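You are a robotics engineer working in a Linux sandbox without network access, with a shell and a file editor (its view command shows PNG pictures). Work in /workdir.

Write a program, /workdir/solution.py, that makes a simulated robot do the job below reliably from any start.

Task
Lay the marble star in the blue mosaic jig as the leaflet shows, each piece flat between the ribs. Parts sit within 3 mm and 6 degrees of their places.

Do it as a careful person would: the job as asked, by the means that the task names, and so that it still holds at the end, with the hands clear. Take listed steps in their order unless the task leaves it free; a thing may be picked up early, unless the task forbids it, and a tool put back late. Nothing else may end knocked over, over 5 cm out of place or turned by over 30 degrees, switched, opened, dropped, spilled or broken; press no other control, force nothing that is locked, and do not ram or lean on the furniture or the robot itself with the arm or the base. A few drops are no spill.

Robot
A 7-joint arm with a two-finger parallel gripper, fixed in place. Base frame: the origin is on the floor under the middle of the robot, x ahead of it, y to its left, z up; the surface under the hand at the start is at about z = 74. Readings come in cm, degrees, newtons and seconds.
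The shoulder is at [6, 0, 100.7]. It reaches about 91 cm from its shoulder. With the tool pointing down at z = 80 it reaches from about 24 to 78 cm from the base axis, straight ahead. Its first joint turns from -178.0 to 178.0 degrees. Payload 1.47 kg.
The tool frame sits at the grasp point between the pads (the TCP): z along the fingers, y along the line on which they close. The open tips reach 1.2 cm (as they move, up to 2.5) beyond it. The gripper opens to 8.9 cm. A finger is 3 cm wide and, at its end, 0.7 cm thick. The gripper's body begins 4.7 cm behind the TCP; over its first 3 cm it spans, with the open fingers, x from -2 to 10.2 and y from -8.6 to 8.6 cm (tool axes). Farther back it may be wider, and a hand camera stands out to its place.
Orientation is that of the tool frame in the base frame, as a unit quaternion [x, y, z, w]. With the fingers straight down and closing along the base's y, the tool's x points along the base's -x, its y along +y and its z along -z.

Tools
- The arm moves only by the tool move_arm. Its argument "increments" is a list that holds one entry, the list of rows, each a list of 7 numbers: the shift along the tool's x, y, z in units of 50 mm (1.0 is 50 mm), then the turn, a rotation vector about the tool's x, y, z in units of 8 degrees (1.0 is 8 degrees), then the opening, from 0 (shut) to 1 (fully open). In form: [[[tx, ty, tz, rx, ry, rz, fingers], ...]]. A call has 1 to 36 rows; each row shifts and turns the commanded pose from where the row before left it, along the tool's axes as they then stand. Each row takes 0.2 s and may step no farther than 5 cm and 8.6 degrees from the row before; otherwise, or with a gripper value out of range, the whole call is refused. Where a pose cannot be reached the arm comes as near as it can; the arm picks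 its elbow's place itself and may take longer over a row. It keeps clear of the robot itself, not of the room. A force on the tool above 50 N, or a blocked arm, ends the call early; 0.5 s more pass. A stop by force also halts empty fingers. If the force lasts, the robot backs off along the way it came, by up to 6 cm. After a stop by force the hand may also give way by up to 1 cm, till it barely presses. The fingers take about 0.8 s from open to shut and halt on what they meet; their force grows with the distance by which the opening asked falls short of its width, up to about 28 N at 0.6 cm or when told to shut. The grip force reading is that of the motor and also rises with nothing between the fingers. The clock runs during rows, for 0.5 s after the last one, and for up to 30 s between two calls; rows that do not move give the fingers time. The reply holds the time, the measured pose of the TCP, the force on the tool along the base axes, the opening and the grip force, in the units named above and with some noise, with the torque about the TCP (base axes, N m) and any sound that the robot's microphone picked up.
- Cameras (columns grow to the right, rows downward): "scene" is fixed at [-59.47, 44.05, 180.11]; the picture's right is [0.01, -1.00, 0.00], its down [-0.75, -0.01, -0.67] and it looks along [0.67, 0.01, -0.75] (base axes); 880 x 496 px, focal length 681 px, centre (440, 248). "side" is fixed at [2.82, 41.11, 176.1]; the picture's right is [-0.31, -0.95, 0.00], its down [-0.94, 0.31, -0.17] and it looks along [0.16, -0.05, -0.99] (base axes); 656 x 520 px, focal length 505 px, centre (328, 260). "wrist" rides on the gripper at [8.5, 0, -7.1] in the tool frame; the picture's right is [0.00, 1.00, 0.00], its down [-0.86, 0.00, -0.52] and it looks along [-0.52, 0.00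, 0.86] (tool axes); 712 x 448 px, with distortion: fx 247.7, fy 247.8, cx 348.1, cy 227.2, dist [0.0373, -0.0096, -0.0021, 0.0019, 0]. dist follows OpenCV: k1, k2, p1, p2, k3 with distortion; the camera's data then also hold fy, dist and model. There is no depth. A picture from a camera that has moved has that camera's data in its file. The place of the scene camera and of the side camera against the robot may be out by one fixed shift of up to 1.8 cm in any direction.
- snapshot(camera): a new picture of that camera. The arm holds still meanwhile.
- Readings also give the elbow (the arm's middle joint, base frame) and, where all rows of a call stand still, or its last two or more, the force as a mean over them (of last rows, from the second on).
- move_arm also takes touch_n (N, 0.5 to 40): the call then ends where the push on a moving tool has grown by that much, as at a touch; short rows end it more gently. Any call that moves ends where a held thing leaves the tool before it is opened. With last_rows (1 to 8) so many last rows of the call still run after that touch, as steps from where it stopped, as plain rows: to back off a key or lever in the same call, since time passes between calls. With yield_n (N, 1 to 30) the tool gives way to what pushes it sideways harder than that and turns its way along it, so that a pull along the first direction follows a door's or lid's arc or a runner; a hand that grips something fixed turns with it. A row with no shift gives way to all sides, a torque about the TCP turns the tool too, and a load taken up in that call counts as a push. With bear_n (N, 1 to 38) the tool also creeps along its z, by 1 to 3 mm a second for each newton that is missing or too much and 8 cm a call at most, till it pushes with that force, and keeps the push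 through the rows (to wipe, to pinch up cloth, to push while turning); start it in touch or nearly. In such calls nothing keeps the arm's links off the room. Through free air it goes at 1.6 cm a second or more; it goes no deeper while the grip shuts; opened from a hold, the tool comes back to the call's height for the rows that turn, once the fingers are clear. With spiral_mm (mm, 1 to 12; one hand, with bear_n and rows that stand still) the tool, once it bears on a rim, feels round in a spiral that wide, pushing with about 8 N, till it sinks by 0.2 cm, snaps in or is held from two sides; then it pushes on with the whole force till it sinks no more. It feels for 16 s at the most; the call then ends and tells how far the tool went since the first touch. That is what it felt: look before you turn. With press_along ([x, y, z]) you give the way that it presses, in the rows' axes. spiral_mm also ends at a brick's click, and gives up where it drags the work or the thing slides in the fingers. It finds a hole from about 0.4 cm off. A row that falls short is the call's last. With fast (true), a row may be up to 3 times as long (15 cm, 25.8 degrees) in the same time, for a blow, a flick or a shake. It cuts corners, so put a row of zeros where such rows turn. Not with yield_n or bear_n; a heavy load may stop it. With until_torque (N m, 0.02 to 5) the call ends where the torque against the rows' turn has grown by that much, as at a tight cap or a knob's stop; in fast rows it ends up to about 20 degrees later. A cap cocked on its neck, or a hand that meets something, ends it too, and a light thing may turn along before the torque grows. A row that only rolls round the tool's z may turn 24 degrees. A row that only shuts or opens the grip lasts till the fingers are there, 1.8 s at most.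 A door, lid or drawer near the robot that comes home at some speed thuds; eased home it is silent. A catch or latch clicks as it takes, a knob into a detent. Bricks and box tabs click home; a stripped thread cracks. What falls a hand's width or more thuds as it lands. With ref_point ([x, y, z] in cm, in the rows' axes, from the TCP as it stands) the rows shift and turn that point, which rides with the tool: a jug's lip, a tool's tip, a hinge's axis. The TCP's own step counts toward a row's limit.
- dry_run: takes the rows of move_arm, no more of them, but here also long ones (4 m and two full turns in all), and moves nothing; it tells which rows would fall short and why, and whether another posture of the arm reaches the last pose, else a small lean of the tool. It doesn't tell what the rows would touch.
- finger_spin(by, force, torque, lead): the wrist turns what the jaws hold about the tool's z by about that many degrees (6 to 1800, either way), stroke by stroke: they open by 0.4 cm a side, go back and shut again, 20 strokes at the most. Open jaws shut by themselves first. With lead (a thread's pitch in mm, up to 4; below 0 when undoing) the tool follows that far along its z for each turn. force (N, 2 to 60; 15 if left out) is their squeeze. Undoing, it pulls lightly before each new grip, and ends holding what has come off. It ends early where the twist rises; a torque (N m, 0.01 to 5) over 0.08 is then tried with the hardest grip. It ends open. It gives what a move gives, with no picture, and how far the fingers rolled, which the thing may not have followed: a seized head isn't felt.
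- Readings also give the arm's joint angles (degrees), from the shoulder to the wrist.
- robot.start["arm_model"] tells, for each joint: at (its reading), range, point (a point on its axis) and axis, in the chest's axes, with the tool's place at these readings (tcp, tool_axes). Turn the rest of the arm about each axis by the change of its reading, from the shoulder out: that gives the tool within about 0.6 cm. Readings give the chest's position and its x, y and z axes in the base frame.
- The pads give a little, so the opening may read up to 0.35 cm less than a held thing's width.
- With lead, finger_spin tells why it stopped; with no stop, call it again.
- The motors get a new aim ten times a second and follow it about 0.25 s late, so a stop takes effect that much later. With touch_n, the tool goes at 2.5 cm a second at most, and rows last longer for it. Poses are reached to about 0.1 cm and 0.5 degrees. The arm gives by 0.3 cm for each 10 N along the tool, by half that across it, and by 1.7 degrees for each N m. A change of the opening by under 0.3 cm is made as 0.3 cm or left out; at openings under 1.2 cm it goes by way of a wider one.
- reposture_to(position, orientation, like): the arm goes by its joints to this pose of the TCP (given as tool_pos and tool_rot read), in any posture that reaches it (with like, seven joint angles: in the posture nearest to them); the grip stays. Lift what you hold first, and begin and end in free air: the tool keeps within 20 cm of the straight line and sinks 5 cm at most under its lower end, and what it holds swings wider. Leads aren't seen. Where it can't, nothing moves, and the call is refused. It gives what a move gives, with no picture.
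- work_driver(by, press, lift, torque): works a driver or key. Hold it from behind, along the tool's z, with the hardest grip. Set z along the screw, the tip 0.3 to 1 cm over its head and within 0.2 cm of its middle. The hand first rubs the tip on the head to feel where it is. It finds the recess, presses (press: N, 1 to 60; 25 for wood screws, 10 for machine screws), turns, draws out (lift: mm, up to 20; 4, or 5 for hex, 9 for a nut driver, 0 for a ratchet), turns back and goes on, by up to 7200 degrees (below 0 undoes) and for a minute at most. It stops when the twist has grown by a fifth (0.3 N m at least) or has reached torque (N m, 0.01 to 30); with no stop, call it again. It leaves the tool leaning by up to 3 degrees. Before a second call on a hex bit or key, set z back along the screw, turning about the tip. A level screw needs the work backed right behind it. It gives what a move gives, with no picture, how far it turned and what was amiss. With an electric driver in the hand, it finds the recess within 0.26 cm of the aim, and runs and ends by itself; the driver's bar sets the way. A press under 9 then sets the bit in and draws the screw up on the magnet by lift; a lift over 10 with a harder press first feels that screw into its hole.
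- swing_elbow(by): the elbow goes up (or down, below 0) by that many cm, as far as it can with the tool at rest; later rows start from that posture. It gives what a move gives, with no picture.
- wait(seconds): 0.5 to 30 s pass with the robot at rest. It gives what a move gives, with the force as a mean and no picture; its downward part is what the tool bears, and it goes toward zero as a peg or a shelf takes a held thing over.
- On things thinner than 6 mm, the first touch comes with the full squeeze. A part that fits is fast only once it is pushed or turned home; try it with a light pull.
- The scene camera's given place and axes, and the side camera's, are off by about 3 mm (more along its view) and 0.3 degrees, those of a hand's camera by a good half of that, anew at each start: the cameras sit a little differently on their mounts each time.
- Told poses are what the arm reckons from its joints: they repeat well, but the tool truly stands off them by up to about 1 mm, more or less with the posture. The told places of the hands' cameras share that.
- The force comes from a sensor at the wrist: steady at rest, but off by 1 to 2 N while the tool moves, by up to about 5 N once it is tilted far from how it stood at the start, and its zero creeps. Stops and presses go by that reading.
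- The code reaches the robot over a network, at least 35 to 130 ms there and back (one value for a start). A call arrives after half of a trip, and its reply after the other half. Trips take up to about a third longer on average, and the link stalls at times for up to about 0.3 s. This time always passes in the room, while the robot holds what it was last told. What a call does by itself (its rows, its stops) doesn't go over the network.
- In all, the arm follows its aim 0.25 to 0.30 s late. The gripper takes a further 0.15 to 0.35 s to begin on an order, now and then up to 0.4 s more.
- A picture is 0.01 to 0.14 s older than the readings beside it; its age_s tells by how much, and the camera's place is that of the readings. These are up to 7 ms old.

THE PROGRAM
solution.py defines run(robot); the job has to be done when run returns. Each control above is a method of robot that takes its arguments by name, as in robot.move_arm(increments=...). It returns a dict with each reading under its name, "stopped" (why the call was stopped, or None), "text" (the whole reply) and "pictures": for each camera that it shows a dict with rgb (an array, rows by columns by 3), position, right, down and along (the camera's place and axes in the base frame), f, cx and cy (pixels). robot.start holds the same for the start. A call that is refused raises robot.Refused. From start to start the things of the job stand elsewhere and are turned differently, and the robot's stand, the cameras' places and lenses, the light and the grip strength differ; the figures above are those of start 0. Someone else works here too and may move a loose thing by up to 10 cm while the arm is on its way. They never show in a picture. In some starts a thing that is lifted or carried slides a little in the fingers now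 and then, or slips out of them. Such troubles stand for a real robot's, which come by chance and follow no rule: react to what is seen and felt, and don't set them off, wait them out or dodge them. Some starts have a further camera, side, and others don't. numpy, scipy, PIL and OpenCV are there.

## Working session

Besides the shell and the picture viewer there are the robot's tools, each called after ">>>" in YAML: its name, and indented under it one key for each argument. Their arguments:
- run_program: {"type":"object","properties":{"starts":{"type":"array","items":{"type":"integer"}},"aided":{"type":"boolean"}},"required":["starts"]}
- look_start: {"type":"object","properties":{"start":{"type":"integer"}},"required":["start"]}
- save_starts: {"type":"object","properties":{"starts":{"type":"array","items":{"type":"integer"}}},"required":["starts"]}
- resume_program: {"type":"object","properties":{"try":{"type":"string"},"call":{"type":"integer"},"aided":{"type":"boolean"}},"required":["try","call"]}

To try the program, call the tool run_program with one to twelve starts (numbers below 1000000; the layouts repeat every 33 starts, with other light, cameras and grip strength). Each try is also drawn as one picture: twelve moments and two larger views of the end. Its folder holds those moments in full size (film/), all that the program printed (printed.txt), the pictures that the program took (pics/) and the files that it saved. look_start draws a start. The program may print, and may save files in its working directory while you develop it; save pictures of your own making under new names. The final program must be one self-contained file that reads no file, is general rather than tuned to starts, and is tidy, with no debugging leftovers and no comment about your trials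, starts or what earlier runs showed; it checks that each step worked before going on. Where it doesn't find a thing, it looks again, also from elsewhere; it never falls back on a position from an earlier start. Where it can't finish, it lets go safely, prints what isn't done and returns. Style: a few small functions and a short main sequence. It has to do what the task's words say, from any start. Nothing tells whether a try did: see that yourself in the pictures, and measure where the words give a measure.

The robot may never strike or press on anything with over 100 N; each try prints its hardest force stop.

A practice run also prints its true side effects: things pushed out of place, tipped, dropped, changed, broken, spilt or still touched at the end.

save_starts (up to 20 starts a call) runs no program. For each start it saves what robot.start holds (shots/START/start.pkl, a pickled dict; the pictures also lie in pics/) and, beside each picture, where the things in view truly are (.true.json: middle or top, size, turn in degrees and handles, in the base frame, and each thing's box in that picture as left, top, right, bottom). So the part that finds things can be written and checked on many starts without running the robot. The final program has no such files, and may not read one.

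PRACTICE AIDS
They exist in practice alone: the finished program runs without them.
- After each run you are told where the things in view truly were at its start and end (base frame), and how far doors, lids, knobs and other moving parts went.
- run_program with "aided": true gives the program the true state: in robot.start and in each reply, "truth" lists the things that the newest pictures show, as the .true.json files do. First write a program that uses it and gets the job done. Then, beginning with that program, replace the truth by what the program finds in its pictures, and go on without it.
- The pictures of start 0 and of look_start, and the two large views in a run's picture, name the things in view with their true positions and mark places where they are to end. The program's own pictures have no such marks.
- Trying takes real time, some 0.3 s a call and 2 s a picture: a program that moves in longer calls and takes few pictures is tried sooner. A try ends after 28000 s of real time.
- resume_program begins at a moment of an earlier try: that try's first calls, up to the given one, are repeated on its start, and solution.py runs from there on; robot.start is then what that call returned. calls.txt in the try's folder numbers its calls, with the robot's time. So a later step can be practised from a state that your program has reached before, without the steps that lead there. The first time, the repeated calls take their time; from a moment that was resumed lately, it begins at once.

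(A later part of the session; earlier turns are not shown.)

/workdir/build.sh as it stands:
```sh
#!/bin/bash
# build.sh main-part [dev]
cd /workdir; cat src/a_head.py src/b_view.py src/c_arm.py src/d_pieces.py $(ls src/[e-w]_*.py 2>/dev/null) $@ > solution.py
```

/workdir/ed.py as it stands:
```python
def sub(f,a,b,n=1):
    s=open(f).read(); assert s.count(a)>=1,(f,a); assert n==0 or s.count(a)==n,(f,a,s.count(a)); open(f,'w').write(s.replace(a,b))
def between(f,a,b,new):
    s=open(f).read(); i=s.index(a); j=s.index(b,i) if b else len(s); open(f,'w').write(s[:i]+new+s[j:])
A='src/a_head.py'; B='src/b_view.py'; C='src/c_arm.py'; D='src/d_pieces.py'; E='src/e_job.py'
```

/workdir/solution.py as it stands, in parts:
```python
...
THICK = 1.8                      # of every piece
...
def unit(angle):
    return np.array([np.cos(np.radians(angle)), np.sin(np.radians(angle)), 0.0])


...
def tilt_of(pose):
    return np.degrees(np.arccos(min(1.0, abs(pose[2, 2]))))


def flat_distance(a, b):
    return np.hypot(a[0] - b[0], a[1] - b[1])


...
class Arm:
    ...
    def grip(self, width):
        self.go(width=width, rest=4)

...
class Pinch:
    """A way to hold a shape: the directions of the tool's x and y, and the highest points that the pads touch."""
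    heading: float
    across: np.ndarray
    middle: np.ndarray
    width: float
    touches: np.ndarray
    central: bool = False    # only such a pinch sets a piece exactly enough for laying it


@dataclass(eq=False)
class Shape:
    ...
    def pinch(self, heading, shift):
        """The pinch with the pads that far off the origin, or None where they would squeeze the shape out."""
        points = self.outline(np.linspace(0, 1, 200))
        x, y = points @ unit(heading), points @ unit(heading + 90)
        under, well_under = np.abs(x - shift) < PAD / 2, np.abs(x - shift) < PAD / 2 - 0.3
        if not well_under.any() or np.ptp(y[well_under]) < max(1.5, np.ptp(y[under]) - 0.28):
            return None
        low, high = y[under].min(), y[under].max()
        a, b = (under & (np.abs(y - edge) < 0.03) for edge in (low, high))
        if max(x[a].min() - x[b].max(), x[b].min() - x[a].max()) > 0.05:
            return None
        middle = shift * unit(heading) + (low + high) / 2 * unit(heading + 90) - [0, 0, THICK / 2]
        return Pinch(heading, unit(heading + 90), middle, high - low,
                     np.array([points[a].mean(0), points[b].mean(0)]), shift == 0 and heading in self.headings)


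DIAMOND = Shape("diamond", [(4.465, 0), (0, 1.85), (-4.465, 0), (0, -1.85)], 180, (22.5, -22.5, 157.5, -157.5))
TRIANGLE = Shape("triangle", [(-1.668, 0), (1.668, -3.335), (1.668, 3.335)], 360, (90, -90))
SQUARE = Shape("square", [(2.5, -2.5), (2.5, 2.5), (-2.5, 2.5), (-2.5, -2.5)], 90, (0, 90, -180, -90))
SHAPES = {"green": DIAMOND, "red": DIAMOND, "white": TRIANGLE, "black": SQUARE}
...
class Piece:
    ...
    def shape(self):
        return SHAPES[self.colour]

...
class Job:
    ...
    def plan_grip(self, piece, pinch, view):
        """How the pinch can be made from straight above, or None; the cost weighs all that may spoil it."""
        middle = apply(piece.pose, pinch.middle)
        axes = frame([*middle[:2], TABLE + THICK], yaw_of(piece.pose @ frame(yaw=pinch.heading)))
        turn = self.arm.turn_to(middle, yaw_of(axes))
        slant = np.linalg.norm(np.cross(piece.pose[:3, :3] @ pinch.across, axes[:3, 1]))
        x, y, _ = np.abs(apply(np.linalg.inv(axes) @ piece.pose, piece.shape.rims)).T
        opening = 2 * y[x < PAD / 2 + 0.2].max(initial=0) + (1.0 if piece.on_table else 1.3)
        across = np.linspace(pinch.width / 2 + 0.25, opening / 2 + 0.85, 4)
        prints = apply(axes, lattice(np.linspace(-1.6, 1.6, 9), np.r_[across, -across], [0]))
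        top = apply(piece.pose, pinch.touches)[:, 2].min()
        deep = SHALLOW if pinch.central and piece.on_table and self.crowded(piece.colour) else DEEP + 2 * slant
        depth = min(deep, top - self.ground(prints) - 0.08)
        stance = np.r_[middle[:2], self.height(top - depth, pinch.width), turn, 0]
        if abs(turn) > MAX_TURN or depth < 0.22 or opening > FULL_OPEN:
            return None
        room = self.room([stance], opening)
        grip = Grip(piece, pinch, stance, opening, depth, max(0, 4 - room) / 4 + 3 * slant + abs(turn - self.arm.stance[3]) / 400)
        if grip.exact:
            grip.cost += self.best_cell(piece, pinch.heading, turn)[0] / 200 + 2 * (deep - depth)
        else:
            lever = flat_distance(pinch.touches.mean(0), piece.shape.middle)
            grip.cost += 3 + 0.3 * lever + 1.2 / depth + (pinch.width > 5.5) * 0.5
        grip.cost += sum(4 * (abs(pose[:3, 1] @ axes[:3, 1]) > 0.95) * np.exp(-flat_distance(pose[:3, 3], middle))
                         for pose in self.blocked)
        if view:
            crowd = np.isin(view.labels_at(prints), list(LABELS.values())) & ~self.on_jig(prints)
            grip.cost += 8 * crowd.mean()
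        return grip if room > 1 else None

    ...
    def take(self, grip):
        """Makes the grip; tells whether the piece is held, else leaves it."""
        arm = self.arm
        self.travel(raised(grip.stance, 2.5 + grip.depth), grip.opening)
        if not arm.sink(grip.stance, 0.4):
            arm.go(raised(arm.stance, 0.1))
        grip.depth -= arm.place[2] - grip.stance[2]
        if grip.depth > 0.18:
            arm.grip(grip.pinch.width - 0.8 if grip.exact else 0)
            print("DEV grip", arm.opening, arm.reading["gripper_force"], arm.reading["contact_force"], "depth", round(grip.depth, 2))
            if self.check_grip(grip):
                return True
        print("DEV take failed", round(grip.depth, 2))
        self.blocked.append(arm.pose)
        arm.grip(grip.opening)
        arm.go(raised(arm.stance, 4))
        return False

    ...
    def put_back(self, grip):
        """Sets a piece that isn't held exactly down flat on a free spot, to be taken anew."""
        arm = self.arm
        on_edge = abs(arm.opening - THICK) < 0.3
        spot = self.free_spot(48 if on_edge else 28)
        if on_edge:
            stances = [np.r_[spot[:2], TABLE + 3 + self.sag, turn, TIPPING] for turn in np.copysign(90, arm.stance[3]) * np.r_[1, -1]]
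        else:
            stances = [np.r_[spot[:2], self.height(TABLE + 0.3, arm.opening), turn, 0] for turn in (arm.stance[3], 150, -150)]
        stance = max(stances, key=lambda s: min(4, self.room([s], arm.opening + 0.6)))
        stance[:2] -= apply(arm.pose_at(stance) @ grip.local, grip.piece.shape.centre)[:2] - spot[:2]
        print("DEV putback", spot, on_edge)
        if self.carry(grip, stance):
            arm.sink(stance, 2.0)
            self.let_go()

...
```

View /workdir/v/a.png

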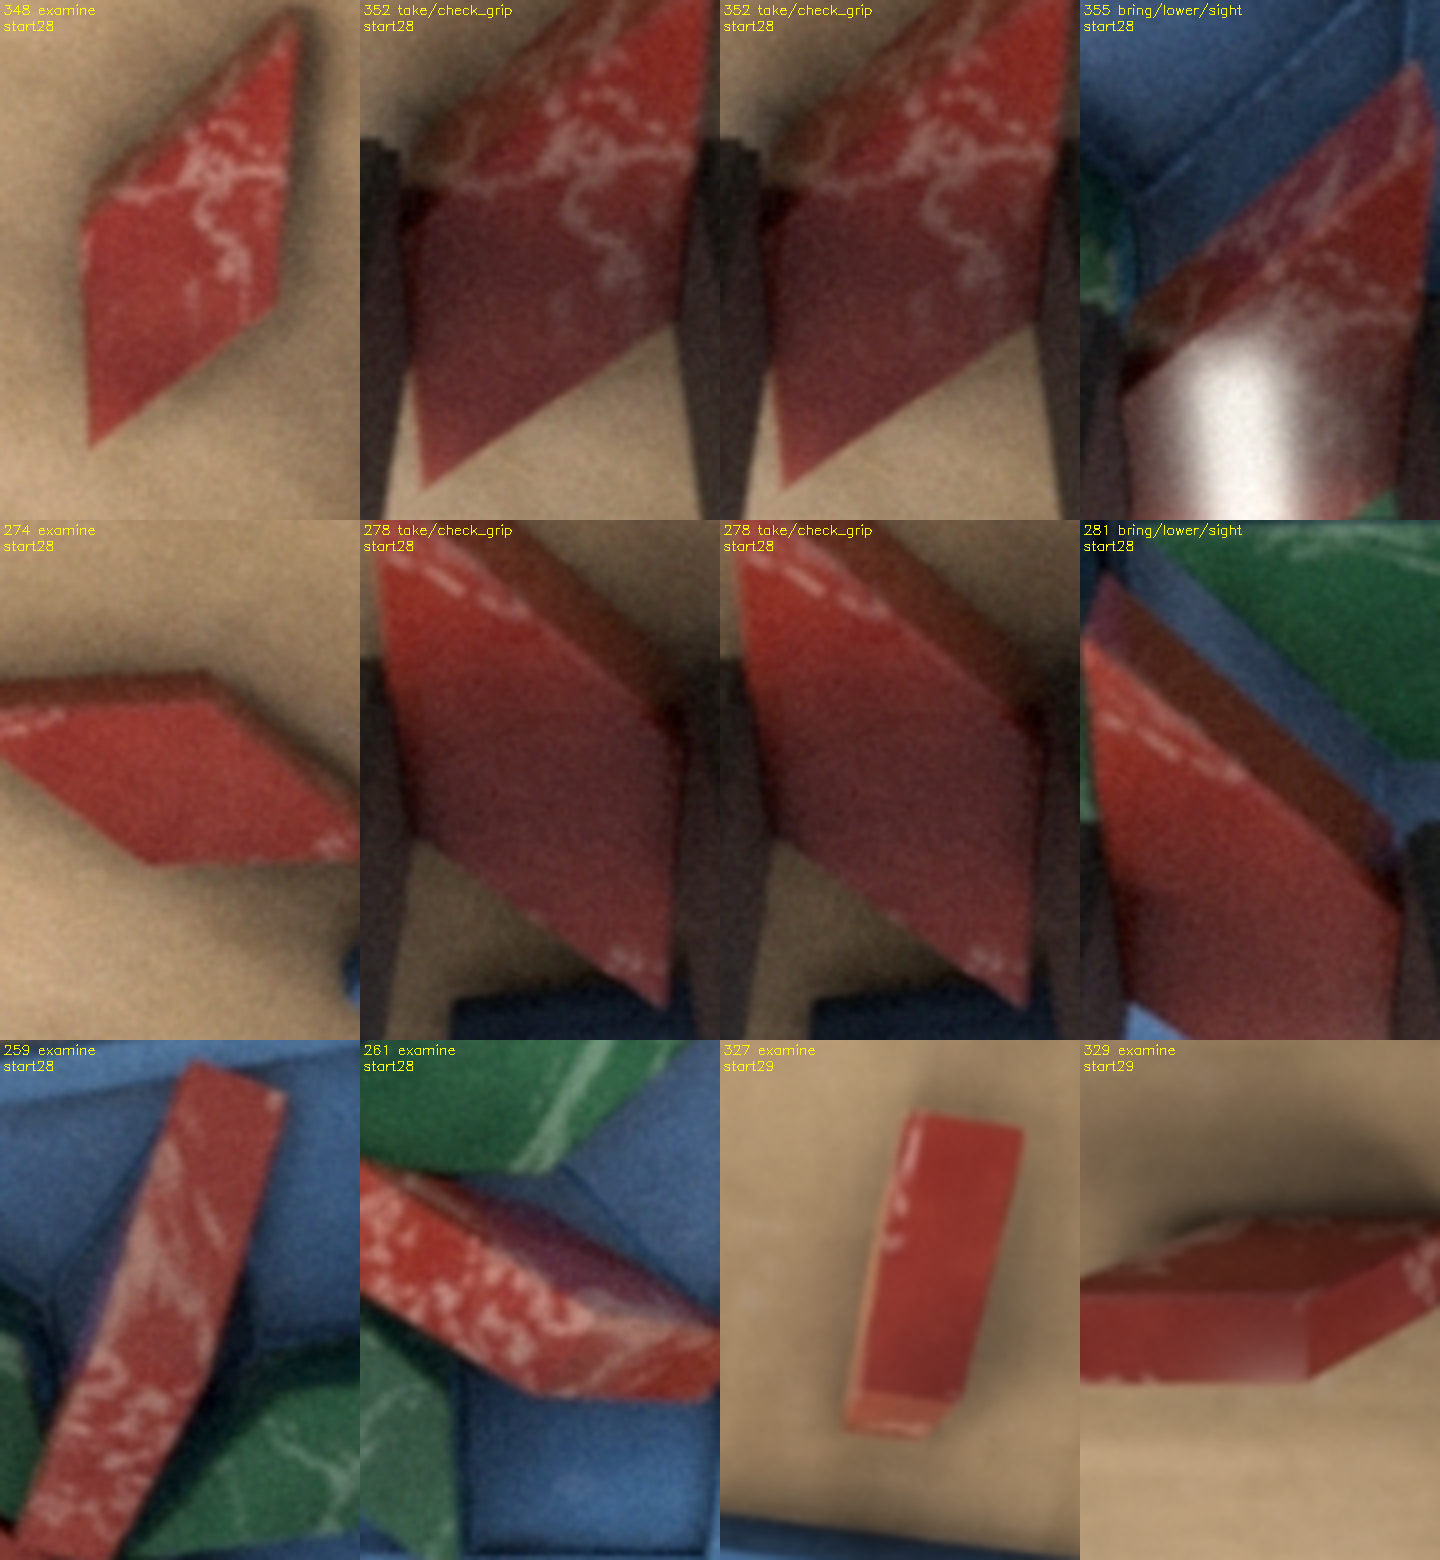

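```bash
cd /workdir && python - <<'E'
import re,glob,numpy as np
from solution import *
for d in sorted(glob.glob('runs/015*')+glob.glob('runs/014*')+glob.glob('runs/013*')):
    T=open(d+'/out.txt').read().splitlines()
    for i,l in enumerate(T):
        if 'plan' in l and 'False' in l and 'white' in T[i-1]:
            n=[float(x) for x in re.findall(r'-?\d+\.?\d*',l.split(']',1)[1])]
            p=min(TRIANGLE.pinches,key=lambda p:abs(p.heading-n[0])+np.linalg.norm(p.middle[:2]-n[1:3]))
            g=T[i+1].split(); e=[float(x) for x in re.findall(r'-?\d+\.?\d*',T[i-1].split(']',1)[1])]
            print(d[5:],l.split()[0],f'h{n[0]} s{p.middle@unit(p.heading):.1f} w{p.width:.2f} c{n[-1]} z{e[5]} t{e[7]:.0f} ->',g[3:5],'FAIL'*('failed' in T[i+2]))
E
```

```text
013_start10 [215] h112.5 s-1.5 w3.07 c4.18 z75.8 t0 -> ['3.04', '25.6'] 
013_start16 [208] h-67.5 s2.0 w2.66 c4.22 z75.8 t0 -> ['2.69', '26.8'] 
013_start17 [245] h67.5 s1.5 w3.07 c4.43 z78.4 t3 -> ['3.04', '28.0'] 
013_start9 [191] h112.5 s-1.5 w3.07 c4.43 z75.8 t0 -> ['3.15', '27.8'] 
013_start9 [267] h135.0 s-0.0 w4.72 c4.52 z75.8 t0 -> ['4.71', '28.2'] 
014_start19 [384] h-45.0 s-2.0 w4.72 c5.08 z75.8 t0 -> ['4.71', '23.9'] 
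014_start19 [411] h112.5 s-3.0 w1.83 c5.05 z77.34 t19 -> ['1.89', '23.7'] 
014_start19 [490] h-112.5 s-1.5 w3.07 c4.18 z75.8 t0 -> ['2.94', '24.0'] 
014_start24 [354] h-112.5 s-2.0 w2.66 c4.47 z75.8 t0 -> ['2.74', '25.7'] 
014_start24 [393] h67.5 s3.0 w1.83 c4.94 z75.8 t0 -> ['1.63', '26.1'] 
014_start24 [435] h-45.0 s-2.0 w4.72 c4.64 z75.8 t0 -> ['4.77', '25.3'] 
014_start24 [474] h67.5 s1.5 w3.07 c4.41 z78.51 t2 -> ['3.07', '26.6'] 
015_start26 [400] h96.31311865678097 s-0.0 w3.34 c5.0 z76.84 t89 -> ['1.8', '27.8'] 
015_start26 [416] h269.96365114563804 s-0.0 w4.72 c4.98 z75.71 t89 -> ['1.8', '27.9'] 
015_start26 [454] h-112.5 s-1.5 w3.07 c4.59 z77.95 t15 -> ['3.27', '28.1'] 
015_start26 [492] h135.0 s-0.0 w4.72 c4.65 z77.49 t2 -> ['4.71', '28.1'] 
015_start26 [534] h45.0 s-2.0 w4.72 c5.85 z77.03 t26 -> ['4.71', '27.5'] 
015_start27 [389] h67.5 s1.5 w3.07 c4.32 z78.39 t0 -> ['0.24', '23.3'] FAIL
015_start27 [402] h67.5 s1.5 w3.07 c4.37 z78.22 t1 -> ['1.8', '26.8'] 
015_start27 [414] h112.5 s-1.5 w3.07 c4.26 z75.8 t0 -> ['3.33', '27.7'] 
015_start27 [460] h112.5 s-1.5 w3.07 c4.33 z78.27 t4 -> ['0.31', '25.1'] FAIL
015_start27 [473] h67.5 s1.5 w3.07 c4.42 z78.34 t2 -> ['1.39', '25.9'] 
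015_start27 [485] h67.5 s1.5 w3.07 c4.5 z78.31 t5 -> ['3.09', '27.5'] 
015_start27 [527] h269.8908149542278 s-0.0 w4.72 c5.35 z75.68 t90 -> ['1.8', '28.5'] 
015_start28 [386] h112.5 s-1.5 w3.07 c4.18 z75.8 t0 -> ['3.0', '27.7'] 
015_start28 [429] h269.7117416615753 s-0.0 w4.72 c5.03 z75.72 t89 -> ['1.81', '26.4'] 
015_start28 [480] h-67.5 s3.0 w1.83 c4.75 z75.8 t0 -> ['1.92', '26.8'] 
015_start28 [530] h67.5 s3.0 w1.83 c4.7 z75.8 t0 -> ['1.81', '26.9'] 
015_start29 [443] h-46.741403205730684 s0.0 w4.72 c5.35 z75.22 t90 -> ['1.8', '27.9'] 
015_start29 [508] h-112.5 s-2.5 w2.24 c4.65 z75.8 t0 -> ['2.28', '28.0'] 
015_start29 [559] h-67.5 s2.0 w2.66 c4.5 z77.75 t19 -> ['2.83', '27.8'] 
```

```bash
cd /workdir && python - <<'E'
from ed import *
sub(D,'''    touches: np.ndarray
    central: bool = False    # only such a pinch sets a piece exactly enough for laying it
''','''    touches: np.ndarray
    risk: float = 0.3        # of the piece twisting or squeezing out
    central: bool = False    # only such a pinch sets a piece exactly enough for laying it
''')
between(D,'''        return Pinch(heading, unit(heading + 90)''','''

DIAMOND =''','''        touches = np.array([points[a].mean(0), points[b].mean(0)])
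        taper = high - low - np.ptp(y[well_under])
        risk = 0.3 * flat_distance(touches.mean(0), self.middle) + 4 * taper + 0.5 * (high - low > 5.5)
        return Pinch(heading, unit(heading + 90), middle, high - low, touches, risk, shift == 0 and heading in self.headings)
''')
sub(E,'''            lever = flat_distance(pinch.touches.mean(0), piece.shape.middle)
            grip.cost += 3 + 0.3 * lever + 1.2 / depth + (pinch.width > 5.5) * 0.5
''','''            grip.cost += 3 + pinch.risk + 1.2 / depth
''')
sub(E,'arm.grip(grip.pinch.width - 0.8 if grip.exact else 0)','arm.grip(max(0, grip.pinch.width - (0.8 if grip.exact else 1.3 + tilt_of(grip.piece.pose) / 10)))')
sub(E,'on_edge = abs(arm.opening - THICK) < 0.3','on_edge = tilt_of(grip.piece.pose) > 15 and abs(arm.opening - THICK) < 0.3')
sub(E,'np.copysign(90, arm.stance[3])','np.copysign(90, grip.local[1, 2])')
E
./build.sh src/z_dev.py && python -c "
from solution import *
for s in (DIAMOND,TRIANGLE,SQUARE): print(s.name,sorted({(round(p.risk,1),round(p.width,1)) for p in s.pinches}))"
```

```text
diamond [(0.0, 3.4), (0.0, 3.7), (0.1, 3.4), (0.2, 3.4), (0.3, 3.4), (0.5, 8.9), (0.8, 3.4), (1.0, 3.7), (1.1, 3.3), (1.3, 2.9), (1.5, 2.5), (1.6, 2.0)]
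triangle [(0.2, 3.3), (0.4, 4.7), (0.5, 4.7), (0.8, 6.7), (1.1, 2.7), (1.1, 3.1), (1.2, 2.2), (1.2, 3.5), (1.4, 1.8)]
square [(0.0, 5.0), (0.2, 5.0), (0.3, 5.0), (0.4, 5.0), (0.5, 5.0), (0.5, 7.1), (0.6, 5.0), (0.7, 5.0)]
```

>>> run_program:
  starts: [30,32,52,53,54,55,57,58,59,60,61,62]
  aided: true

```text
start 30: the program ran to its end; ended at 526 s after 307 calls; force stops 0; side effects: none; picture: runs/016_start30/film.png
truly, at the start (base frame, cm): green marble diamond middle [45.2, 60.7, 74.9], turned 132.0 degrees; red marble diamond middle [36.2, 23.8, 74.9], turned 43.0 degrees; green marble diamond middle [51.4, 25.7, 74.9], turned -180.0 degrees; red marble diamond middle [15.9, 54.7, 74.9], turned 58.0 degrees; green marble diamond middle [55.3, 50.1, 74.9], turned 132.0 degrees; red marble diamond middle [63.4, 26.7, 74.9], turned -48.0 degrees; green marble diamond middle [18.8, 32.1, 74.9], turned 136.0 degrees; red marble diamond middle [27.3, 40.6, 74.9], turned 66.0 degrees; white marble triangle middle [36.2, 57.7, 74.9], turned -58.0 degrees; white marble triangle middle [61.4, 41.7, 74.9], turned -80.0 degrees; white marble triangle middle [32.8, 63.5, 74.9], turned 127.0 degrees; white marble triangle middle [70.2, 37.5, 74.9], turned 45.0 degrees; black marble square middle [17.8, 43.8, 74.9], turned -10.0 degrees; black marble square middle [44.2, 15.9, 74.9], turned -143.0 degrees; black marble square middle [24.9, 65.9, 74.9], turned 128.0 degrees; black marble square middle [65.8, 33.8, 74.9], turned -46.0 degrees
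truly, at the end (base frame, cm): green marble diamond middle [47.7, 40.5, 75.7], turned 157.0 degrees; red marble diamond middle [38.4, 40.4, 75.7], turned 22.0 degrees; green marble diamond middle [45.0, 47.0, 75.7], turned -112.0 degrees; red marble diamond middle [41.2, 47.0, 75.7], turned 113.0 degrees; green marble diamond middle [38.5, 44.2, 75.7], turned 158.0 degrees; red marble diamond middle [44.9, 37.8, 75.7], turned -67.0 degrees; green marble diamond middle [41.2, 37.7, 75.7], turned 67.0 degrees; red marble diamond middle [47.6, 44.2, 75.7], turned 22.0 degrees; white marble triangle middle [48.3, 37.2, 75.7], turned -45.0 degrees; white marble triangle middle [37.9, 37.2, 75.7], turned -135.0 degrees; white marble triangle middle [48.2, 47.7, 75.7], turned 45.0 degrees; white marble triangle middle [70.2, 37.5, 74.9], turned 45.0 degrees; black marble square middle [17.8, 43.8, 74.9], turned -10.0 degrees; black marble square middle [44.2, 15.9, 74.9], turned -143.0 degrees; black marble square middle [24.9, 65.9, 74.9], turned 128.0 degrees; black marble square middle [65.8, 33.8, 74.9], turned -46.0 degrees

start 32: the program ran to its end; ended at 500 s after 295 calls; force stops 0; side effects: none; picture: runs/016_start32/film.png
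truly, at the start (base frame, cm): green marble diamond middle [32.9, 19.5, 74.9], turned 1.0 degrees; red marble diamond middle [46.6, 17.9, 74.9], turned -43.0 degrees; green marble diamond middle [45.4, -9.8, 74.9], turned -5.0 degrees; red marble diamond middle [64.3, 16.4, 74.9], turned -73.0 degrees; green marble diamond middle [65.7, -1.3, 74.9], turned -90.0 degrees; red marble diamond middle [33.6, -9.9, 74.9], turned -9.0 degrees; green marble diamond middle [32.4, -0.7, 74.9], turned -60.0 degrees; red marble diamond middle [32.2, 10.1, 74.9], turned -111.0 degrees; white marble triangle middle [50.0, 25.7, 74.9], turned 89.0 degrees; white marble triangle middle [32.4, -19.1, 74.9], turned -137.0 degrees; white marble triangle middle [59.6, 26.8, 74.9], turned 36.0 degrees; white marble triangle middle [55.2, -20.5, 74.9], turned -137.0 degrees; black marble square middle [31.6, 26.5, 74.9], turned 90.0 degrees; black marble square middle [43.0, -17.9, 74.9], turned -95.0 degrees; black marble square middle [49.1, 32.4, 74.9], turned -164.0 degrees; black marble square middle [55.3, -11.3, 74.9], turned -171.0 degrees
truly, at the end (base frame, cm): green marble diamond middle [45.8, 2.6, 75.7], turned 22.0 degrees; red marble diamond middle [45.8, 6.4, 75.7], turned -23.0 degrees; green marble diamond middle [55.0, 6.4, 75.7], turned 22.0 degrees; red marble diamond middle [48.5, -0.1, 75.7], turned -112.0 degrees; green marble diamond middle [48.5, 9.2, 75.7], turned -67.0 degrees; red marble diamond middle [55.0, 2.6, 75.7], turned -23.0 degrees; green marble diamond middle [52.3, -0.1, 75.7], turned -68.0 degrees; red marble diamond middle [52.3, 9.2, 75.7], turned -113.0 degrees; white marble triangle middle [50.5, 11.9, 75.7], turned 90.0 degrees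; white marble triangle middle [43.0, 4.4, 75.7], turned -180.0 degrees; white marble triangle middle [57.8, 4.4, 75.7], turned 0.0 degrees; white marble triangle middle [50.3, -2.8, 75.7], turned -89.0 degrees; black marble square middle [56.9, 11.1, 75.7], turned 90.0 degrees; black marble square middle [43.9, -2.0, 75.7], turned -90.0 degrees; black marble square middle [43.9, 11.0, 75.7], turned 179.0 degrees; black marble square middle [56.9, -2.0, 75.7], turned 180.0 degrees

start 52: the program ran to its end; ended at 592 s after 335 calls; force stops 0; side effects: none; picture: runs/016_start52/film.png
truly, at the start (base frame, cm): green marble diamond middle [26.5, 9.9, 74.9], turned 68.0 degrees; red marble diamond middle [45.8, 21.6, 74.9], turned 1.0 degrees; green marble diamond middle [47.1, -11.8, 74.9], turned 17.0 degrees; red marble diamond middle [60.9, 21.2, 74.9], turned -11.0 degrees; green marble diamond middle [61.1, -9.6, 74.9], turned -44.0 degrees; red marble diamond middle [34.5, -11.4, 74.9], turned -174.0 degrees; green marble diamond middle [34.4, -4.1, 74.9], turned 166.0 degrees; red marble diamond middle [36.3, 8.3, 74.9], turned -28.0 degrees; white marble triangle middle [34.6, 20.6, 74.9], turned 95.0 degrees; white marble triangle middle [31.6, -20.6, 74.9], turned -156.0 degrees; white marble triangle middle [62.6, 12.2, 74.9], turned -60.0 degrees; white marble triangle middle [48.3, -22.5, 74.9], turned -50.0 degrees; black marble square middle [32.0, 28.5, 74.9], turned 104.0 degrees; black marble square middle [39.1, -21.1, 74.9], turned -80.0 degrees; black marble square middle [47.4, 29.4, 74.9], turned 46.0 degrees; black marble square middle [60.9, -20.0, 74.9], turned -101.0 degrees
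truly, at the end (base frame, cm): green marble diamond middle [48.6, 9.1, 75.7], turned 112.0 degrees; red marble diamond middle [55.0, 2.6, 75.7], turned -23.0 degrees; green marble diamond middle [45.8, 2.6, 75.7], turned 23.0 degrees; red marble diamond middle [48.5, -0.1, 75.7], turned -113.0 degrees; green marble diamond middle [52.3, -0.2, 75.7], turned -68.0 degrees; red marble diamond middle [52.3, 9.1, 75.7], turned -112.0 degrees; green marble diamond middle [55.1, 6.4, 75.7], turned -158.0 degrees; red marble diamond middle [45.8, 6.4, 75.7], turned -23.0 degrees; white marble triangle middle [50.5, 11.9, 75.7], turned 91.0 degrees; white marble triangle middle [50.4, -2.9, 75.7], turned -90.0 degrees; white marble triangle middle [43.0, 4.5, 75.7], turned 180.0 degrees; white marble triangle middle [57.7, 4.4, 75.7], turned 0.0 degrees; black marble square middle [56.9, 11.0, 75.7], turned 90.0 degrees; black marble square middle [43.9, 11.1, 75.7], turned 0.0 degrees; black marble square middle [43.9, -2.0, 75.7], turned -1.0 degrees; black marble square middle [56.9, -2.0, 75.7], turned -89.0 degrees

start 53: the program ran to its end; ended at 514 s after 289 calls; force stops 0; side effects: none; picture: runs/016_start53/film.png
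truly, at the start (base frame, cm): green marble diamond middle [15.0, 48.7, 74.9], turned 56.0 degrees; red marble diamond middle [21.6, 57.6, 74.9], turned 49.0 degrees; green marble diamond middle [42.3, 35.8, 74.9], turned 42.0 degrees; red marble diamond middle [31.3, 64.4, 74.9], turned 22.0 degrees; green marble diamond middle [54.7, 44.6, 74.9], turned 69.0 degrees; red marble diamond middle [33.4, 27.1, 74.9], turned 41.0 degrees; green marble diamond middle [25.0, 35.4, 74.9], turned -6.0 degrees; red marble diamond middle [17.8, 41.3, 74.9], turned -150.0 degrees; white marble triangle middle [10.1, 58.5, 74.9], turned -162.0 degrees; white marble triangle middle [37.4, 21.6, 74.9], turned 149.0 degrees; white marble triangle middle [24.6, 73.4, 74.9], turned 8.0 degrees; white marble triangle middle [55.5, 30.9, 74.9], turned -171.0 degrees; black marble square middle [7.0, 51.5, 74.9], turned -44.0 degrees; black marble square middle [47.4, 24.0, 74.9], turned -128.0 degrees; black marble square middle [17.9, 67.4, 74.9], turned -47.0 degrees; black marble square middle [63.2, 38.0, 74.9], turned -150.0 degrees
truly, at the end (base frame, cm): green marble diamond middle [31.5, 51.4, 75.7], turned -23.0 degrees; red marble diamond middle [40.6, 51.4, 75.7], turned 23.0 degrees; green marble diamond middle [37.9, 54.0, 75.7], turned 67.0 degrees; red marble diamond middle [31.4, 47.5, 75.7], turned 23.0 degrees; green marble diamond middle [34.1, 44.8, 75.7], turned 67.0 degrees; red marble diamond middle [37.9, 44.9, 75.7], turned 112.0 degrees; green marble diamond middle [40.6, 47.5, 75.7], turned -22.0 degrees; red marble diamond middle [34.2, 54.0, 75.7], turned -68.0 degrees; white marble triangle middle [41.2, 54.7, 75.7], turned 45.0 degrees; white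 marble triangle middle [30.8, 54.7, 75.7], turned 135.0 degrees; white marble triangle middle [41.2, 44.2, 75.7], turned -45.0 degrees; white marble triangle middle [30.8, 44.2, 75.7], turned -135.0 degrees; black marble square middle [36.1, 58.7, 75.7], turned -45.0 degrees; black marble square middle [45.3, 49.4, 75.7], turned -135.0 degrees; black marble square middle [26.8, 49.5, 75.7], turned -45.0 degrees; black marble square middle [36.0, 40.2, 75.7], turned -134.0 degrees

start 54: the program ran to its end; ended at 518 s after 290 calls; force stops 0; side effects: none; picture: runs/016_start54/film.png
truly, at the start (base frame, cm): green marble diamond middle [5.7, 48.3, 74.9], turned 41.0 degrees; red marble diamond middle [15.1, 56.9, 74.9], turned 37.0 degrees; green marble diamond middle [39.7, 39.3, 74.9], turned 10.0 degrees; red marble diamond middle [23.6, 65.3, 74.9], turned 43.0 degrees; green marble diamond middle [46.9, 50.1, 74.9], turned 159.0 degrees; red marble diamond middle [26.5, 27.1, 74.9], turned 37.0 degrees; green marble diamond middle [19.9, 30.0, 74.9], turned 48.0 degrees; red marble diamond middle [14.0, 38.0, 74.9], turned 122.0 degrees; white marble triangle middle [4.5, 60.9, 74.9], turned 162.0 degrees; white marble triangle middle [34.6, 17.1, 74.9], turned 104.0 degrees; white marble triangle middle [21.0, 73.0, 74.9], turned -4.0 degrees; white marble triangle middle [47.3, 31.2, 74.9], turned -51.0 degrees; black marble square middle [-1.1, 52.0, 74.9], turned 95.0 degrees; black marble square middle [39.6, 26.3, 74.9], turned -72.0 degrees; black marble square middle [12.0, 64.7, 74.9], turned -47.0 degrees; black marble square middle [52.4, 39.4, 74.9], turned 26.0 degrees
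truly, at the end (base frame, cm): green marble diamond middle [24.3, 51.3, 75.7], turned -22.0 degrees; red marble diamond middle [24.3, 47.5, 75.7], turned 23.0 degrees; green marble diamond middle [30.8, 54.0, 75.7], turned 68.0 degrees; red marble diamond middle [33.6, 51.3, 75.7], turned 23.0 degrees; green marble diamond middle [33.5, 47.5, 75.7], turned 158.0 degrees; red marble diamond middle [30.9, 44.9, 75.7], turned 113.0 degrees; green marble diamond middle [27.0, 44.8, 75.7], turned 67.0 degrees; red marble diamond middle [27.0, 54.0, 75.7], turned 113.0 degrees; white marble triangle middle [23.7, 54.6, 75.7], turned 135.0 degrees; white marble triangle middle [23.8, 44.2, 75.7], turned -134.0 degrees; white marble triangle middle [34.1, 44.2, 75.7], turned -45.0 degrees; white marble triangle middle [34.2, 54.6, 75.7], turned 45.0 degrees; black marble square middle [38.1, 49.4, 75.7], turned 46.0 degrees; black marble square middle [28.9, 58.7, 75.7], turned -45.0 degrees; black marble square middle [19.7, 49.4, 75.7], turned -44.0 degrees; black marble square middle [29.0, 40.2, 75.7], turned 45.0 degrees

start 55: the program ran to its end; ended at 619 s after 371 calls; force stops 0; side effects: none; picture: runs/016_start55/film.png
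truly, at the start (base frame, cm): green marble diamond middle [16.9, 44.8, 74.9], turned 37.0 degrees; red marble diamond middle [30.6, 57.8, 74.9], turned 59.0 degrees; green marble diamond middle [48.0, 34.1, 74.9], turned 43.0 degrees; red marble diamond middle [40.3, 65.5, 74.9], turned -80.0 degrees; green marble diamond middle [61.3, 46.2, 74.9], turned -33.0 degrees; red marble diamond middle [40.2, 24.0, 74.9], turned 47.0 degrees; green marble diamond middle [32.1, 26.7, 74.9], turned -126.0 degrees; red marble diamond middle [24.0, 38.7, 74.9], turned -82.0 degrees; white marble triangle middle [16.0, 55.6, 74.9], turned 116.0 degrees; white marble triangle middle [44.8, 14.8, 74.9], turned -8.0 degrees; white marble triangle middle [25.3, 72.5, 74.9], turned -113.0 degrees; white marble triangle middle [57.6, 38.6, 74.9], turned -38.0 degrees; black marble square middle [8.4, 48.3, 74.9], turned -45.0 degrees; black marble square middle [50.6, 24.1, 74.9], turned -52.0 degrees; black marble square middle [20.3, 63.3, 74.9], turned 139.0 degrees; black marble square middle [72.4, 49.5, 74.9], turned 22.0 degrees
truly, at the end (base frame, cm): green marble diamond middle [35.0, 47.8, 75.7], turned -23.0 degrees; red marble diamond middle [44.2, 47.8, 75.7], turned 23.0 degrees; green marble diamond middle [41.5, 50.5, 75.7], turned 67.0 degrees; red marble diamond middle [41.4, 41.3, 75.7], turned -67.0 degrees; green marble diamond middle [44.2, 44.0, 75.7], turned -23.0 degrees; red marble diamond middle [34.9, 43.9, 75.7], turned 22.0 degrees; green marble diamond middle [37.6, 41.3, 75.7], turned -113.0 degrees; red marble diamond middle [37.7, 50.5, 75.7], turned -67.0 degrees; white marble triangle middle [34.4, 51.1, 75.7], turned 136.0 degrees;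 white marble triangle middle [44.8, 51.1, 75.7], turned 45.0 degrees; white marble triangle middle [34.3, 40.6, 75.7], turned -135.0 degrees; white marble triangle middle [44.7, 40.7, 75.7], turned -45.0 degrees; black marble square middle [39.6, 55.2, 75.7], turned -45.0 degrees; black marble square middle [48.7, 45.9, 75.7], turned -45.0 degrees; black marble square middle [30.3, 45.9, 75.7], turned 135.0 degrees; black marble square middle [72.4, 49.5, 74.9], turned 22.0 degrees

start 57: the program ran to its end; ended at 548 s after 313 calls; force stops 0; side effects: none; picture: runs/016_start57/film.png
truly, at the start (base frame, cm): green marble diamond middle [41.0, 20.2, 74.9], turned 82.0 degrees; red marble diamond middle [49.2, 23.7, 74.9], turned -104.0 degrees; green marble diamond middle [45.9, -11.5, 74.9], turned 0.0 degrees; red marble diamond middle [52.9, 34.4, 74.9], turned -30.0 degrees; green marble diamond middle [62.1, -8.3, 74.9], turned -174.0 degrees; red marble diamond middle [32.7, -14.4, 74.9], turned 175.0 degrees; green marble diamond middle [31.7, 0.8, 74.9], turned -45.0 degrees; red marble diamond middle [31.4, 11.2, 74.9], turned 5.0 degrees; white marble triangle middle [63.1, 14.5, 74.9], turned 80.0 degrees; white marble triangle middle [32.3, -20.6, 74.9], turned 77.0 degrees; white marble triangle middle [62.6, 25.2, 74.9], turned 124.0 degrees; white marble triangle middle [53.2, -22.2, 74.9], turned -178.0 degrees; black marble square middle [30.6, 19.6, 74.9], turned -63.0 degrees; black marble square middle [44.2, -18.5, 74.9], turned -75.0 degrees; black marble square middle [34.9, 34.0, 74.9], turned 135.0 degrees; black marble square middle [61.2, -16.0, 74.9], turned -4.0 degrees
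truly, at the end (base frame, cm): green marble diamond middle [48.5, 9.1, 75.7], turned 113.0 degrees; red marble diamond middle [52.3, 9.0, 75.7], turned -113.0 degrees; green marble diamond middle [45.8, 2.6, 75.7], turned 22.0 degrees; red marble diamond middle [45.8, 6.4, 75.7], turned -22.0 degrees; green marble diamond middle [55.0, 6.4, 75.7], turned -158.0 degrees; red marble diamond middle [48.4, -0.1, 75.7], turned -112.0 degrees; green marble diamond middle [52.3, -0.1, 75.7], turned -68.0 degrees; red marble diamond middle [55.0, 2.6, 75.7], turned -23.0 degrees; white marble triangle middle [50.5, 11.9, 75.7], turned 91.0 degrees; white marble triangle middle [57.8, 4.5, 75.7], turned 0.0 degrees; white marble triangle middle [43.1, 4.5, 75.7], turned 179.0 degrees; white marble triangle middle [50.3, -2.9, 75.7], turned -90.0 degrees; black marble square middle [56.9, 11.0, 75.7], turned -90.0 degrees; black marble square middle [43.9, 11.0, 75.7], turned 0.0 degrees; black marble square middle [56.9, -2.0, 75.7], turned 90.0 degrees; black marble square middle [43.9, -1.9, 75.7], turned 0.0 degrees

start 58: the program ran to its end; ended at 587 s after 322 calls; force stops 0; side effects: none; picture: runs/016_start58/film.png
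truly, at the start (base frame, cm): green marble diamond middle [33.9, 14.5, 74.9], turned -6.0 degrees; red marble diamond middle [44.7, 14.2, 74.9], turned -1.0 degrees; green marble diamond middle [49.8, -14.4, 74.9], turned -2.0 degrees; red marble diamond middle [55.9, 13.9, 74.9], turned 0.0 degrees; green marble diamond middle [61.5, -16.2, 74.9], turned -88.0 degrees; red marble diamond middle [31.7, -15.8, 74.9], turned -5.0 degrees; green marble diamond middle [32.4, -4.3, 74.9], turned 59.0 degrees; red marble diamond middle [33.1, 6.9, 74.9], turned 157.0 degrees; white marble triangle middle [41.0, 23.2, 74.9], turned -88.0 degrees; white marble triangle middle [30.9, -25.4, 74.9], turned 155.0 degrees; white marble triangle middle [60.9, 25.2, 74.9], turned 179.0 degrees; white marble triangle middle [50.9, -24.0, 74.9], turned 5.0 degrees; black marble square middle [31.7, 21.6, 74.9], turned -106.0 degrees; black marble square middle [41.0, -23.7, 74.9], turned 125.0 degrees; black marble square middle [50.0, 21.3, 74.9], turned 15.0 degrees; black marble square middle [66.4, -26.1, 74.9], turned -113.0 degrees
truly, at the end (base frame, cm): green marble diamond middle [45.7, -2.5, 75.7], turned -158.0 degrees; red marble diamond middle [45.8, 1.4, 75.7], turned -22.0 degrees; green marble diamond middle [55.0, 1.3, 75.7], turned 23.0 degrees; red marble diamond middle [55.0, -2.4, 75.7], turned -22.0 degrees; green marble diamond middle [52.3, -5.2, 75.7], turned -67.0 degrees; red marble diamond middle [52.4, 4.1, 75.7], turned 67.0 degrees; green marble diamond middle [48.5, 4.1, 75.7], turned 112.0 degrees; red marble diamond middle [48.5, -5.1, 75.7], turned 68.0 degrees; white marble triangle middle [50.4, -7.9, 75.7], turned -89.0 degrees; white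 marble triangle middle [43.0, -0.5, 75.7], turned -180.0 degrees; white marble triangle middle [50.4, 6.9, 75.7], turned 90.0 degrees; white marble triangle middle [57.8, -0.4, 75.7], turned 0.0 degrees; black marble square middle [43.9, -7.0, 75.7], turned 180.0 degrees; black marble square middle [56.9, 6.0, 75.7], turned 180.0 degrees; black marble square middle [43.8, 5.9, 75.7], turned 0.0 degrees; black marble square middle [56.9, -7.0, 75.7], turned -90.0 degrees

start 59: the program ran to its end; ended at 619 s after 358 calls; force stops 0; side effects: none; picture: runs/016_start59/film.png
truly, at the start (base frame, cm): green marble diamond middle [36.6, 28.4, 74.9], turned 114.0 degrees; red marble diamond middle [46.7, 25.5, 74.9], turned -83.0 degrees; green marble diamond middle [44.1, -7.9, 74.9], turned -13.0 degrees; red marble diamond middle [65.4, 25.6, 74.9], turned 24.0 degrees; green marble diamond middle [65.9, -6.6, 74.9], turned 155.0 degrees; red marble diamond middle [33.9, -6.9, 74.9], turned -80.0 degrees; green marble diamond middle [40.7, 3.2, 74.9], turned 16.0 degrees; red marble diamond middle [36.3, 16.7, 74.9], turned -63.0 degrees; white marble triangle middle [54.1, 27.4, 74.9], turned -142.0 degrees; white marble triangle middle [44.7, -15.7, 74.9], turned -88.0 degrees; white marble triangle middle [73.7, 7.2, 74.9], turned -178.0 degrees; white marble triangle middle [53.6, -17.1, 74.9], turned -110.0 degrees; black marble square middle [34.9, 38.3, 74.9], turned -168.0 degrees; black marble square middle [56.3, -5.2, 74.9], turned -95.0 degrees; black marble square middle [64.1, 34.3, 74.9], turned -85.0 degrees; black marble square middle [75.2, -17.0, 74.9], turned 125.0 degrees
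truly, at the end (base frame, cm): green marble diamond middle [53.5, 14.1, 75.7], turned 113.0 degrees; red marble diamond middle [57.4, 14.1, 75.7], turned -113.0 degrees; green marble diamond middle [57.3, 4.8, 75.7], turned -68.0 degrees; red marble diamond middle [59.9, 7.7, 75.7], turned -22.0 degrees; green marble diamond middle [50.8, 7.6, 75.7], turned -157.0 degrees; red marble diamond middle [50.9, 11.4, 75.7], turned -23.0 degrees; green marble diamond middle [60.0, 11.4, 75.7], turned 22.0 degrees; red marble diamond middle [53.4, 4.8, 75.7], turned -112.0 degrees; white marble triangle middle [48.0, 9.5, 75.7], turned -180.0 degrees; white marble triangle middle [62.8, 9.5, 75.7], turned 0.0 degrees; white marble triangle middle [55.4, 16.9, 75.7], turned 90.0 degrees; white marble triangle middle [55.3, 2.1, 75.7], turned -89.0 degrees; black marble square middle [48.9, 3.0, 75.7], turned -179.0 degrees; black marble square middle [62.0, 2.9, 75.7], turned -90.0 degrees; black marble square middle [48.9, 16.1, 75.7], turned -90.0 degrees; black marble square middle [61.9, 16.0, 75.7], turned -180.0 degrees

start 60: the program ran to its end; ended at 551 s after 314 calls; force stops 0; side effects: none; picture: runs/016_start60/film.png
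truly, at the start (base frame, cm): green marble diamond middle [29.5, 36.1, 74.9], turned 52.0 degrees; red marble diamond middle [63.5, 39.8, 74.9], turned -94.0 degrees; green marble diamond middle [45.3, 5.5, 74.9], turned 0.0 degrees; red marble diamond middle [51.1, 35.9, 74.9], turned -7.0 degrees; green marble diamond middle [61.6, 4.5, 74.9], turned 17.0 degrees; red marble diamond middle [33.4, 4.9, 74.9], turned 12.0 degrees; green marble diamond middle [32.5, 14.4, 74.9], turned -33.0 degrees; red marble diamond middle [36.5, 25.6, 74.9], turned -150.0 degrees; white marble triangle middle [39.9, 42.1, 74.9], turned -86.0 degrees; white marble triangle middle [29.7, -3.4, 74.9], turned 162.0 degrees; white marble triangle middle [51.3, 44.3, 74.9], turned -36.0 degrees; white marble triangle middle [54.5, -3.5, 74.9], turned -55.0 degrees; black marble square middle [34.9, 48.5, 74.9], turned 2.0 degrees; black marble square middle [37.0, -6.4, 74.9], turned -167.0 degrees; black marble square middle [64.7, 13.7, 74.9], turned -82.0 degrees; black marble square middle [64.5, -6.5, 74.9], turned 169.0 degrees
truly, at the end (base frame, cm): green marble diamond middle [48.5, 24.1, 75.7], turned 113.0 degrees; red marble diamond middle [48.5, 14.8, 75.7], turned -113.0 degrees; green marble diamond middle [45.8, 17.6, 75.7], turned 22.0 degrees; red marble diamond middle [45.8, 21.5, 75.7], turned -23.0 degrees; green marble diamond middle [55.1, 21.4, 75.7], turned 23.0 degrees; red marble diamond middle [52.3, 24.0, 75.7], turned 67.0 degrees; green marble diamond middle [52.3, 14.9, 75.7], turned -67.0 degrees; red marble diamond middle [55.0, 17.7, 75.7], turned 158.0 degrees; white marble triangle middle [43.0, 19.5, 75.7], turned 180.0 degrees; white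 marble triangle middle [50.5, 26.9, 75.7], turned 90.0 degrees; white marble triangle middle [50.4, 12.1, 75.7], turned -90.0 degrees; white marble triangle middle [57.8, 19.5, 75.7], turned -1.0 degrees; black marble square middle [57.0, 26.1, 75.7], turned 0.0 degrees; black marble square middle [43.9, 26.0, 75.7], turned -90.0 degrees; black marble square middle [56.9, 12.9, 75.7], turned -90.0 degrees; black marble square middle [43.9, 13.0, 75.7], turned 180.0 degrees

start 61: the program ran to its end; ended at 518 s after 300 calls; force stops 0; side effects: none; picture: runs/016_start61/film.png
truly, at the start (base frame, cm): green marble diamond middle [10.6, 43.8, 74.9], turned 45.0 degrees; red marble diamond middle [22.2, 56.9, 74.9], turned 39.0 degrees; green marble diamond middle [45.0, 54.2, 74.9], turned 147.0 degrees; red marble diamond middle [31.3, 67.7, 74.9], turned -48.0 degrees; green marble diamond middle [52.3, 42.9, 74.9], turned 50.0 degrees; red marble diamond middle [37.6, 30.1, 74.9], turned -5.0 degrees; green marble diamond middle [28.5, 24.4, 74.9], turned -172.0 degrees; red marble diamond middle [18.2, 36.3, 74.9], turned -78.0 degrees; white marble triangle middle [7.1, 60.3, 74.9], turned 77.0 degrees; white marble triangle middle [36.3, 17.7, 74.9], turned -141.0 degrees; white marble triangle middle [24.8, 74.6, 74.9], turned -145.0 degrees; white marble triangle middle [50.0, 31.0, 74.9], turned -50.0 degrees; black marble square middle [3.4, 50.6, 74.9], turned -85.0 degrees; black marble square middle [46.3, 20.3, 74.9], turned -44.0 degrees; black marble square middle [16.3, 62.8, 74.9], turned 69.0 degrees; black marble square middle [64.2, 38.0, 74.9], turned -161.0 degrees
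truly, at the end (base frame, cm): green marble diamond middle [34.4, 50.5, 75.7], turned 67.0 degrees; red marble diamond middle [37.1, 47.9, 75.7], turned 22.0 degrees; green marble diamond middle [27.9, 47.8, 75.7], turned 157.0 degrees; red marble diamond middle [34.4, 41.2, 75.7], turned -68.0 degrees; green marble diamond middle [30.6, 41.2, 75.7], turned 68.0 degrees; red marble diamond middle [27.8, 43.9, 75.7], turned 22.0 degrees; green marble diamond middle [37.2, 43.9, 75.7], turned 158.0 degrees; red marble diamond middle [30.6, 50.5, 75.7], turned -67.0 degrees; white marble triangle middle [37.7, 51.0, 75.7], turned 45.0 degrees; white marble triangle middle [27.3, 40.7, 75.7], turned -136.0 degrees; white marble triangle middle [27.2, 51.1, 75.7], turned 135.0 degrees; white marble triangle middle [37.6, 40.6, 75.7], turned -45.0 degrees; black marble square middle [32.5, 36.7, 75.7], turned -134.0 degrees; black marble square middle [41.7, 45.9, 75.7], turned -45.0 degrees; black marble square middle [23.3, 45.9, 75.7], turned 45.0 degrees; black marble square middle [32.4, 55.1, 75.7], turned -135.0 degrees

start 62: the program ran to its end; ended at 594 s after 327 calls; force stops 0; side effects: none; picture: runs/016_start62/film.png
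truly, at the start (base frame, cm): green marble diamond middle [19.1, 39.4, 74.9], turned 40.0 degrees; red marble diamond middle [27.5, 51.0, 74.9], turned 66.0 degrees; green marble diamond middle [44.8, 26.2, 74.9], turned -110.0 degrees; red marble diamond middle [40.9, 57.6, 74.9], turned -161.0 degrees; green marble diamond middle [58.3, 40.9, 74.9], turned -80.0 degrees; red marble diamond middle [37.2, 15.4, 74.9], turned 46.0 degrees; green marble diamond middle [31.9, 22.8, 74.9], turned 118.0 degrees; red marble diamond middle [21.9, 29.7, 74.9], turned -65.0 degrees; white marble triangle middle [10.9, 48.5, 74.9], turned -150.0 degrees; white marble triangle middle [42.5, 7.2, 74.9], turned -27.0 degrees; white marble triangle middle [32.4, 63.9, 74.9], turned 172.0 degrees; white marble triangle middle [58.2, 26.0, 74.9], turned -21.0 degrees; black marble square middle [7.6, 39.5, 74.9], turned -65.0 degrees; black marble square middle [49.4, 13.9, 74.9], turned -137.0 degrees; black marble square middle [22.8, 56.7, 74.9], turned -46.0 degrees; black marble square middle [68.8, 38.0, 74.9], turned 39.0 degrees
truly, at the end (base frame, cm): green marble diamond middle [44.1, 36.8, 75.7], turned -22.0 degrees; red marble diamond middle [41.5, 34.2, 75.7], turned 112.0 degrees; green marble diamond middle [37.7, 34.2, 75.7], turned -112.0 degrees; red marble diamond middle [34.9, 36.8, 75.7], turned -158.0 degrees; green marble diamond middle [41.4, 43.4, 75.7], turned -113.0 degrees; red marble diamond middle [44.1, 40.8, 75.7], turned 23.0 degrees; green marble diamond middle [34.9, 40.7, 75.7], turned 158.0 degrees; red marble diamond middle [37.6, 43.4, 75.7], turned -67.0 degrees; white marble triangle middle [34.4, 33.6, 75.7], turned -136.0 degrees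; white marble triangle middle [44.8, 44.0, 75.7], turned 44.0 degrees; white marble triangle middle [34.3, 44.0, 75.7], turned 135.0 degrees; white marble triangle middle [44.7, 33.6, 75.7], turned -46.0 degrees; black marble square middle [39.6, 48.1, 75.7], turned -135.0 degrees; black marble square middle [39.6, 29.7, 75.7], turned -135.0 degrees; black marble square middle [30.2, 38.8, 75.7], turned -45.0 degrees; black marble square middle [48.8, 38.9, 75.7], turned 45.0 degrees
```

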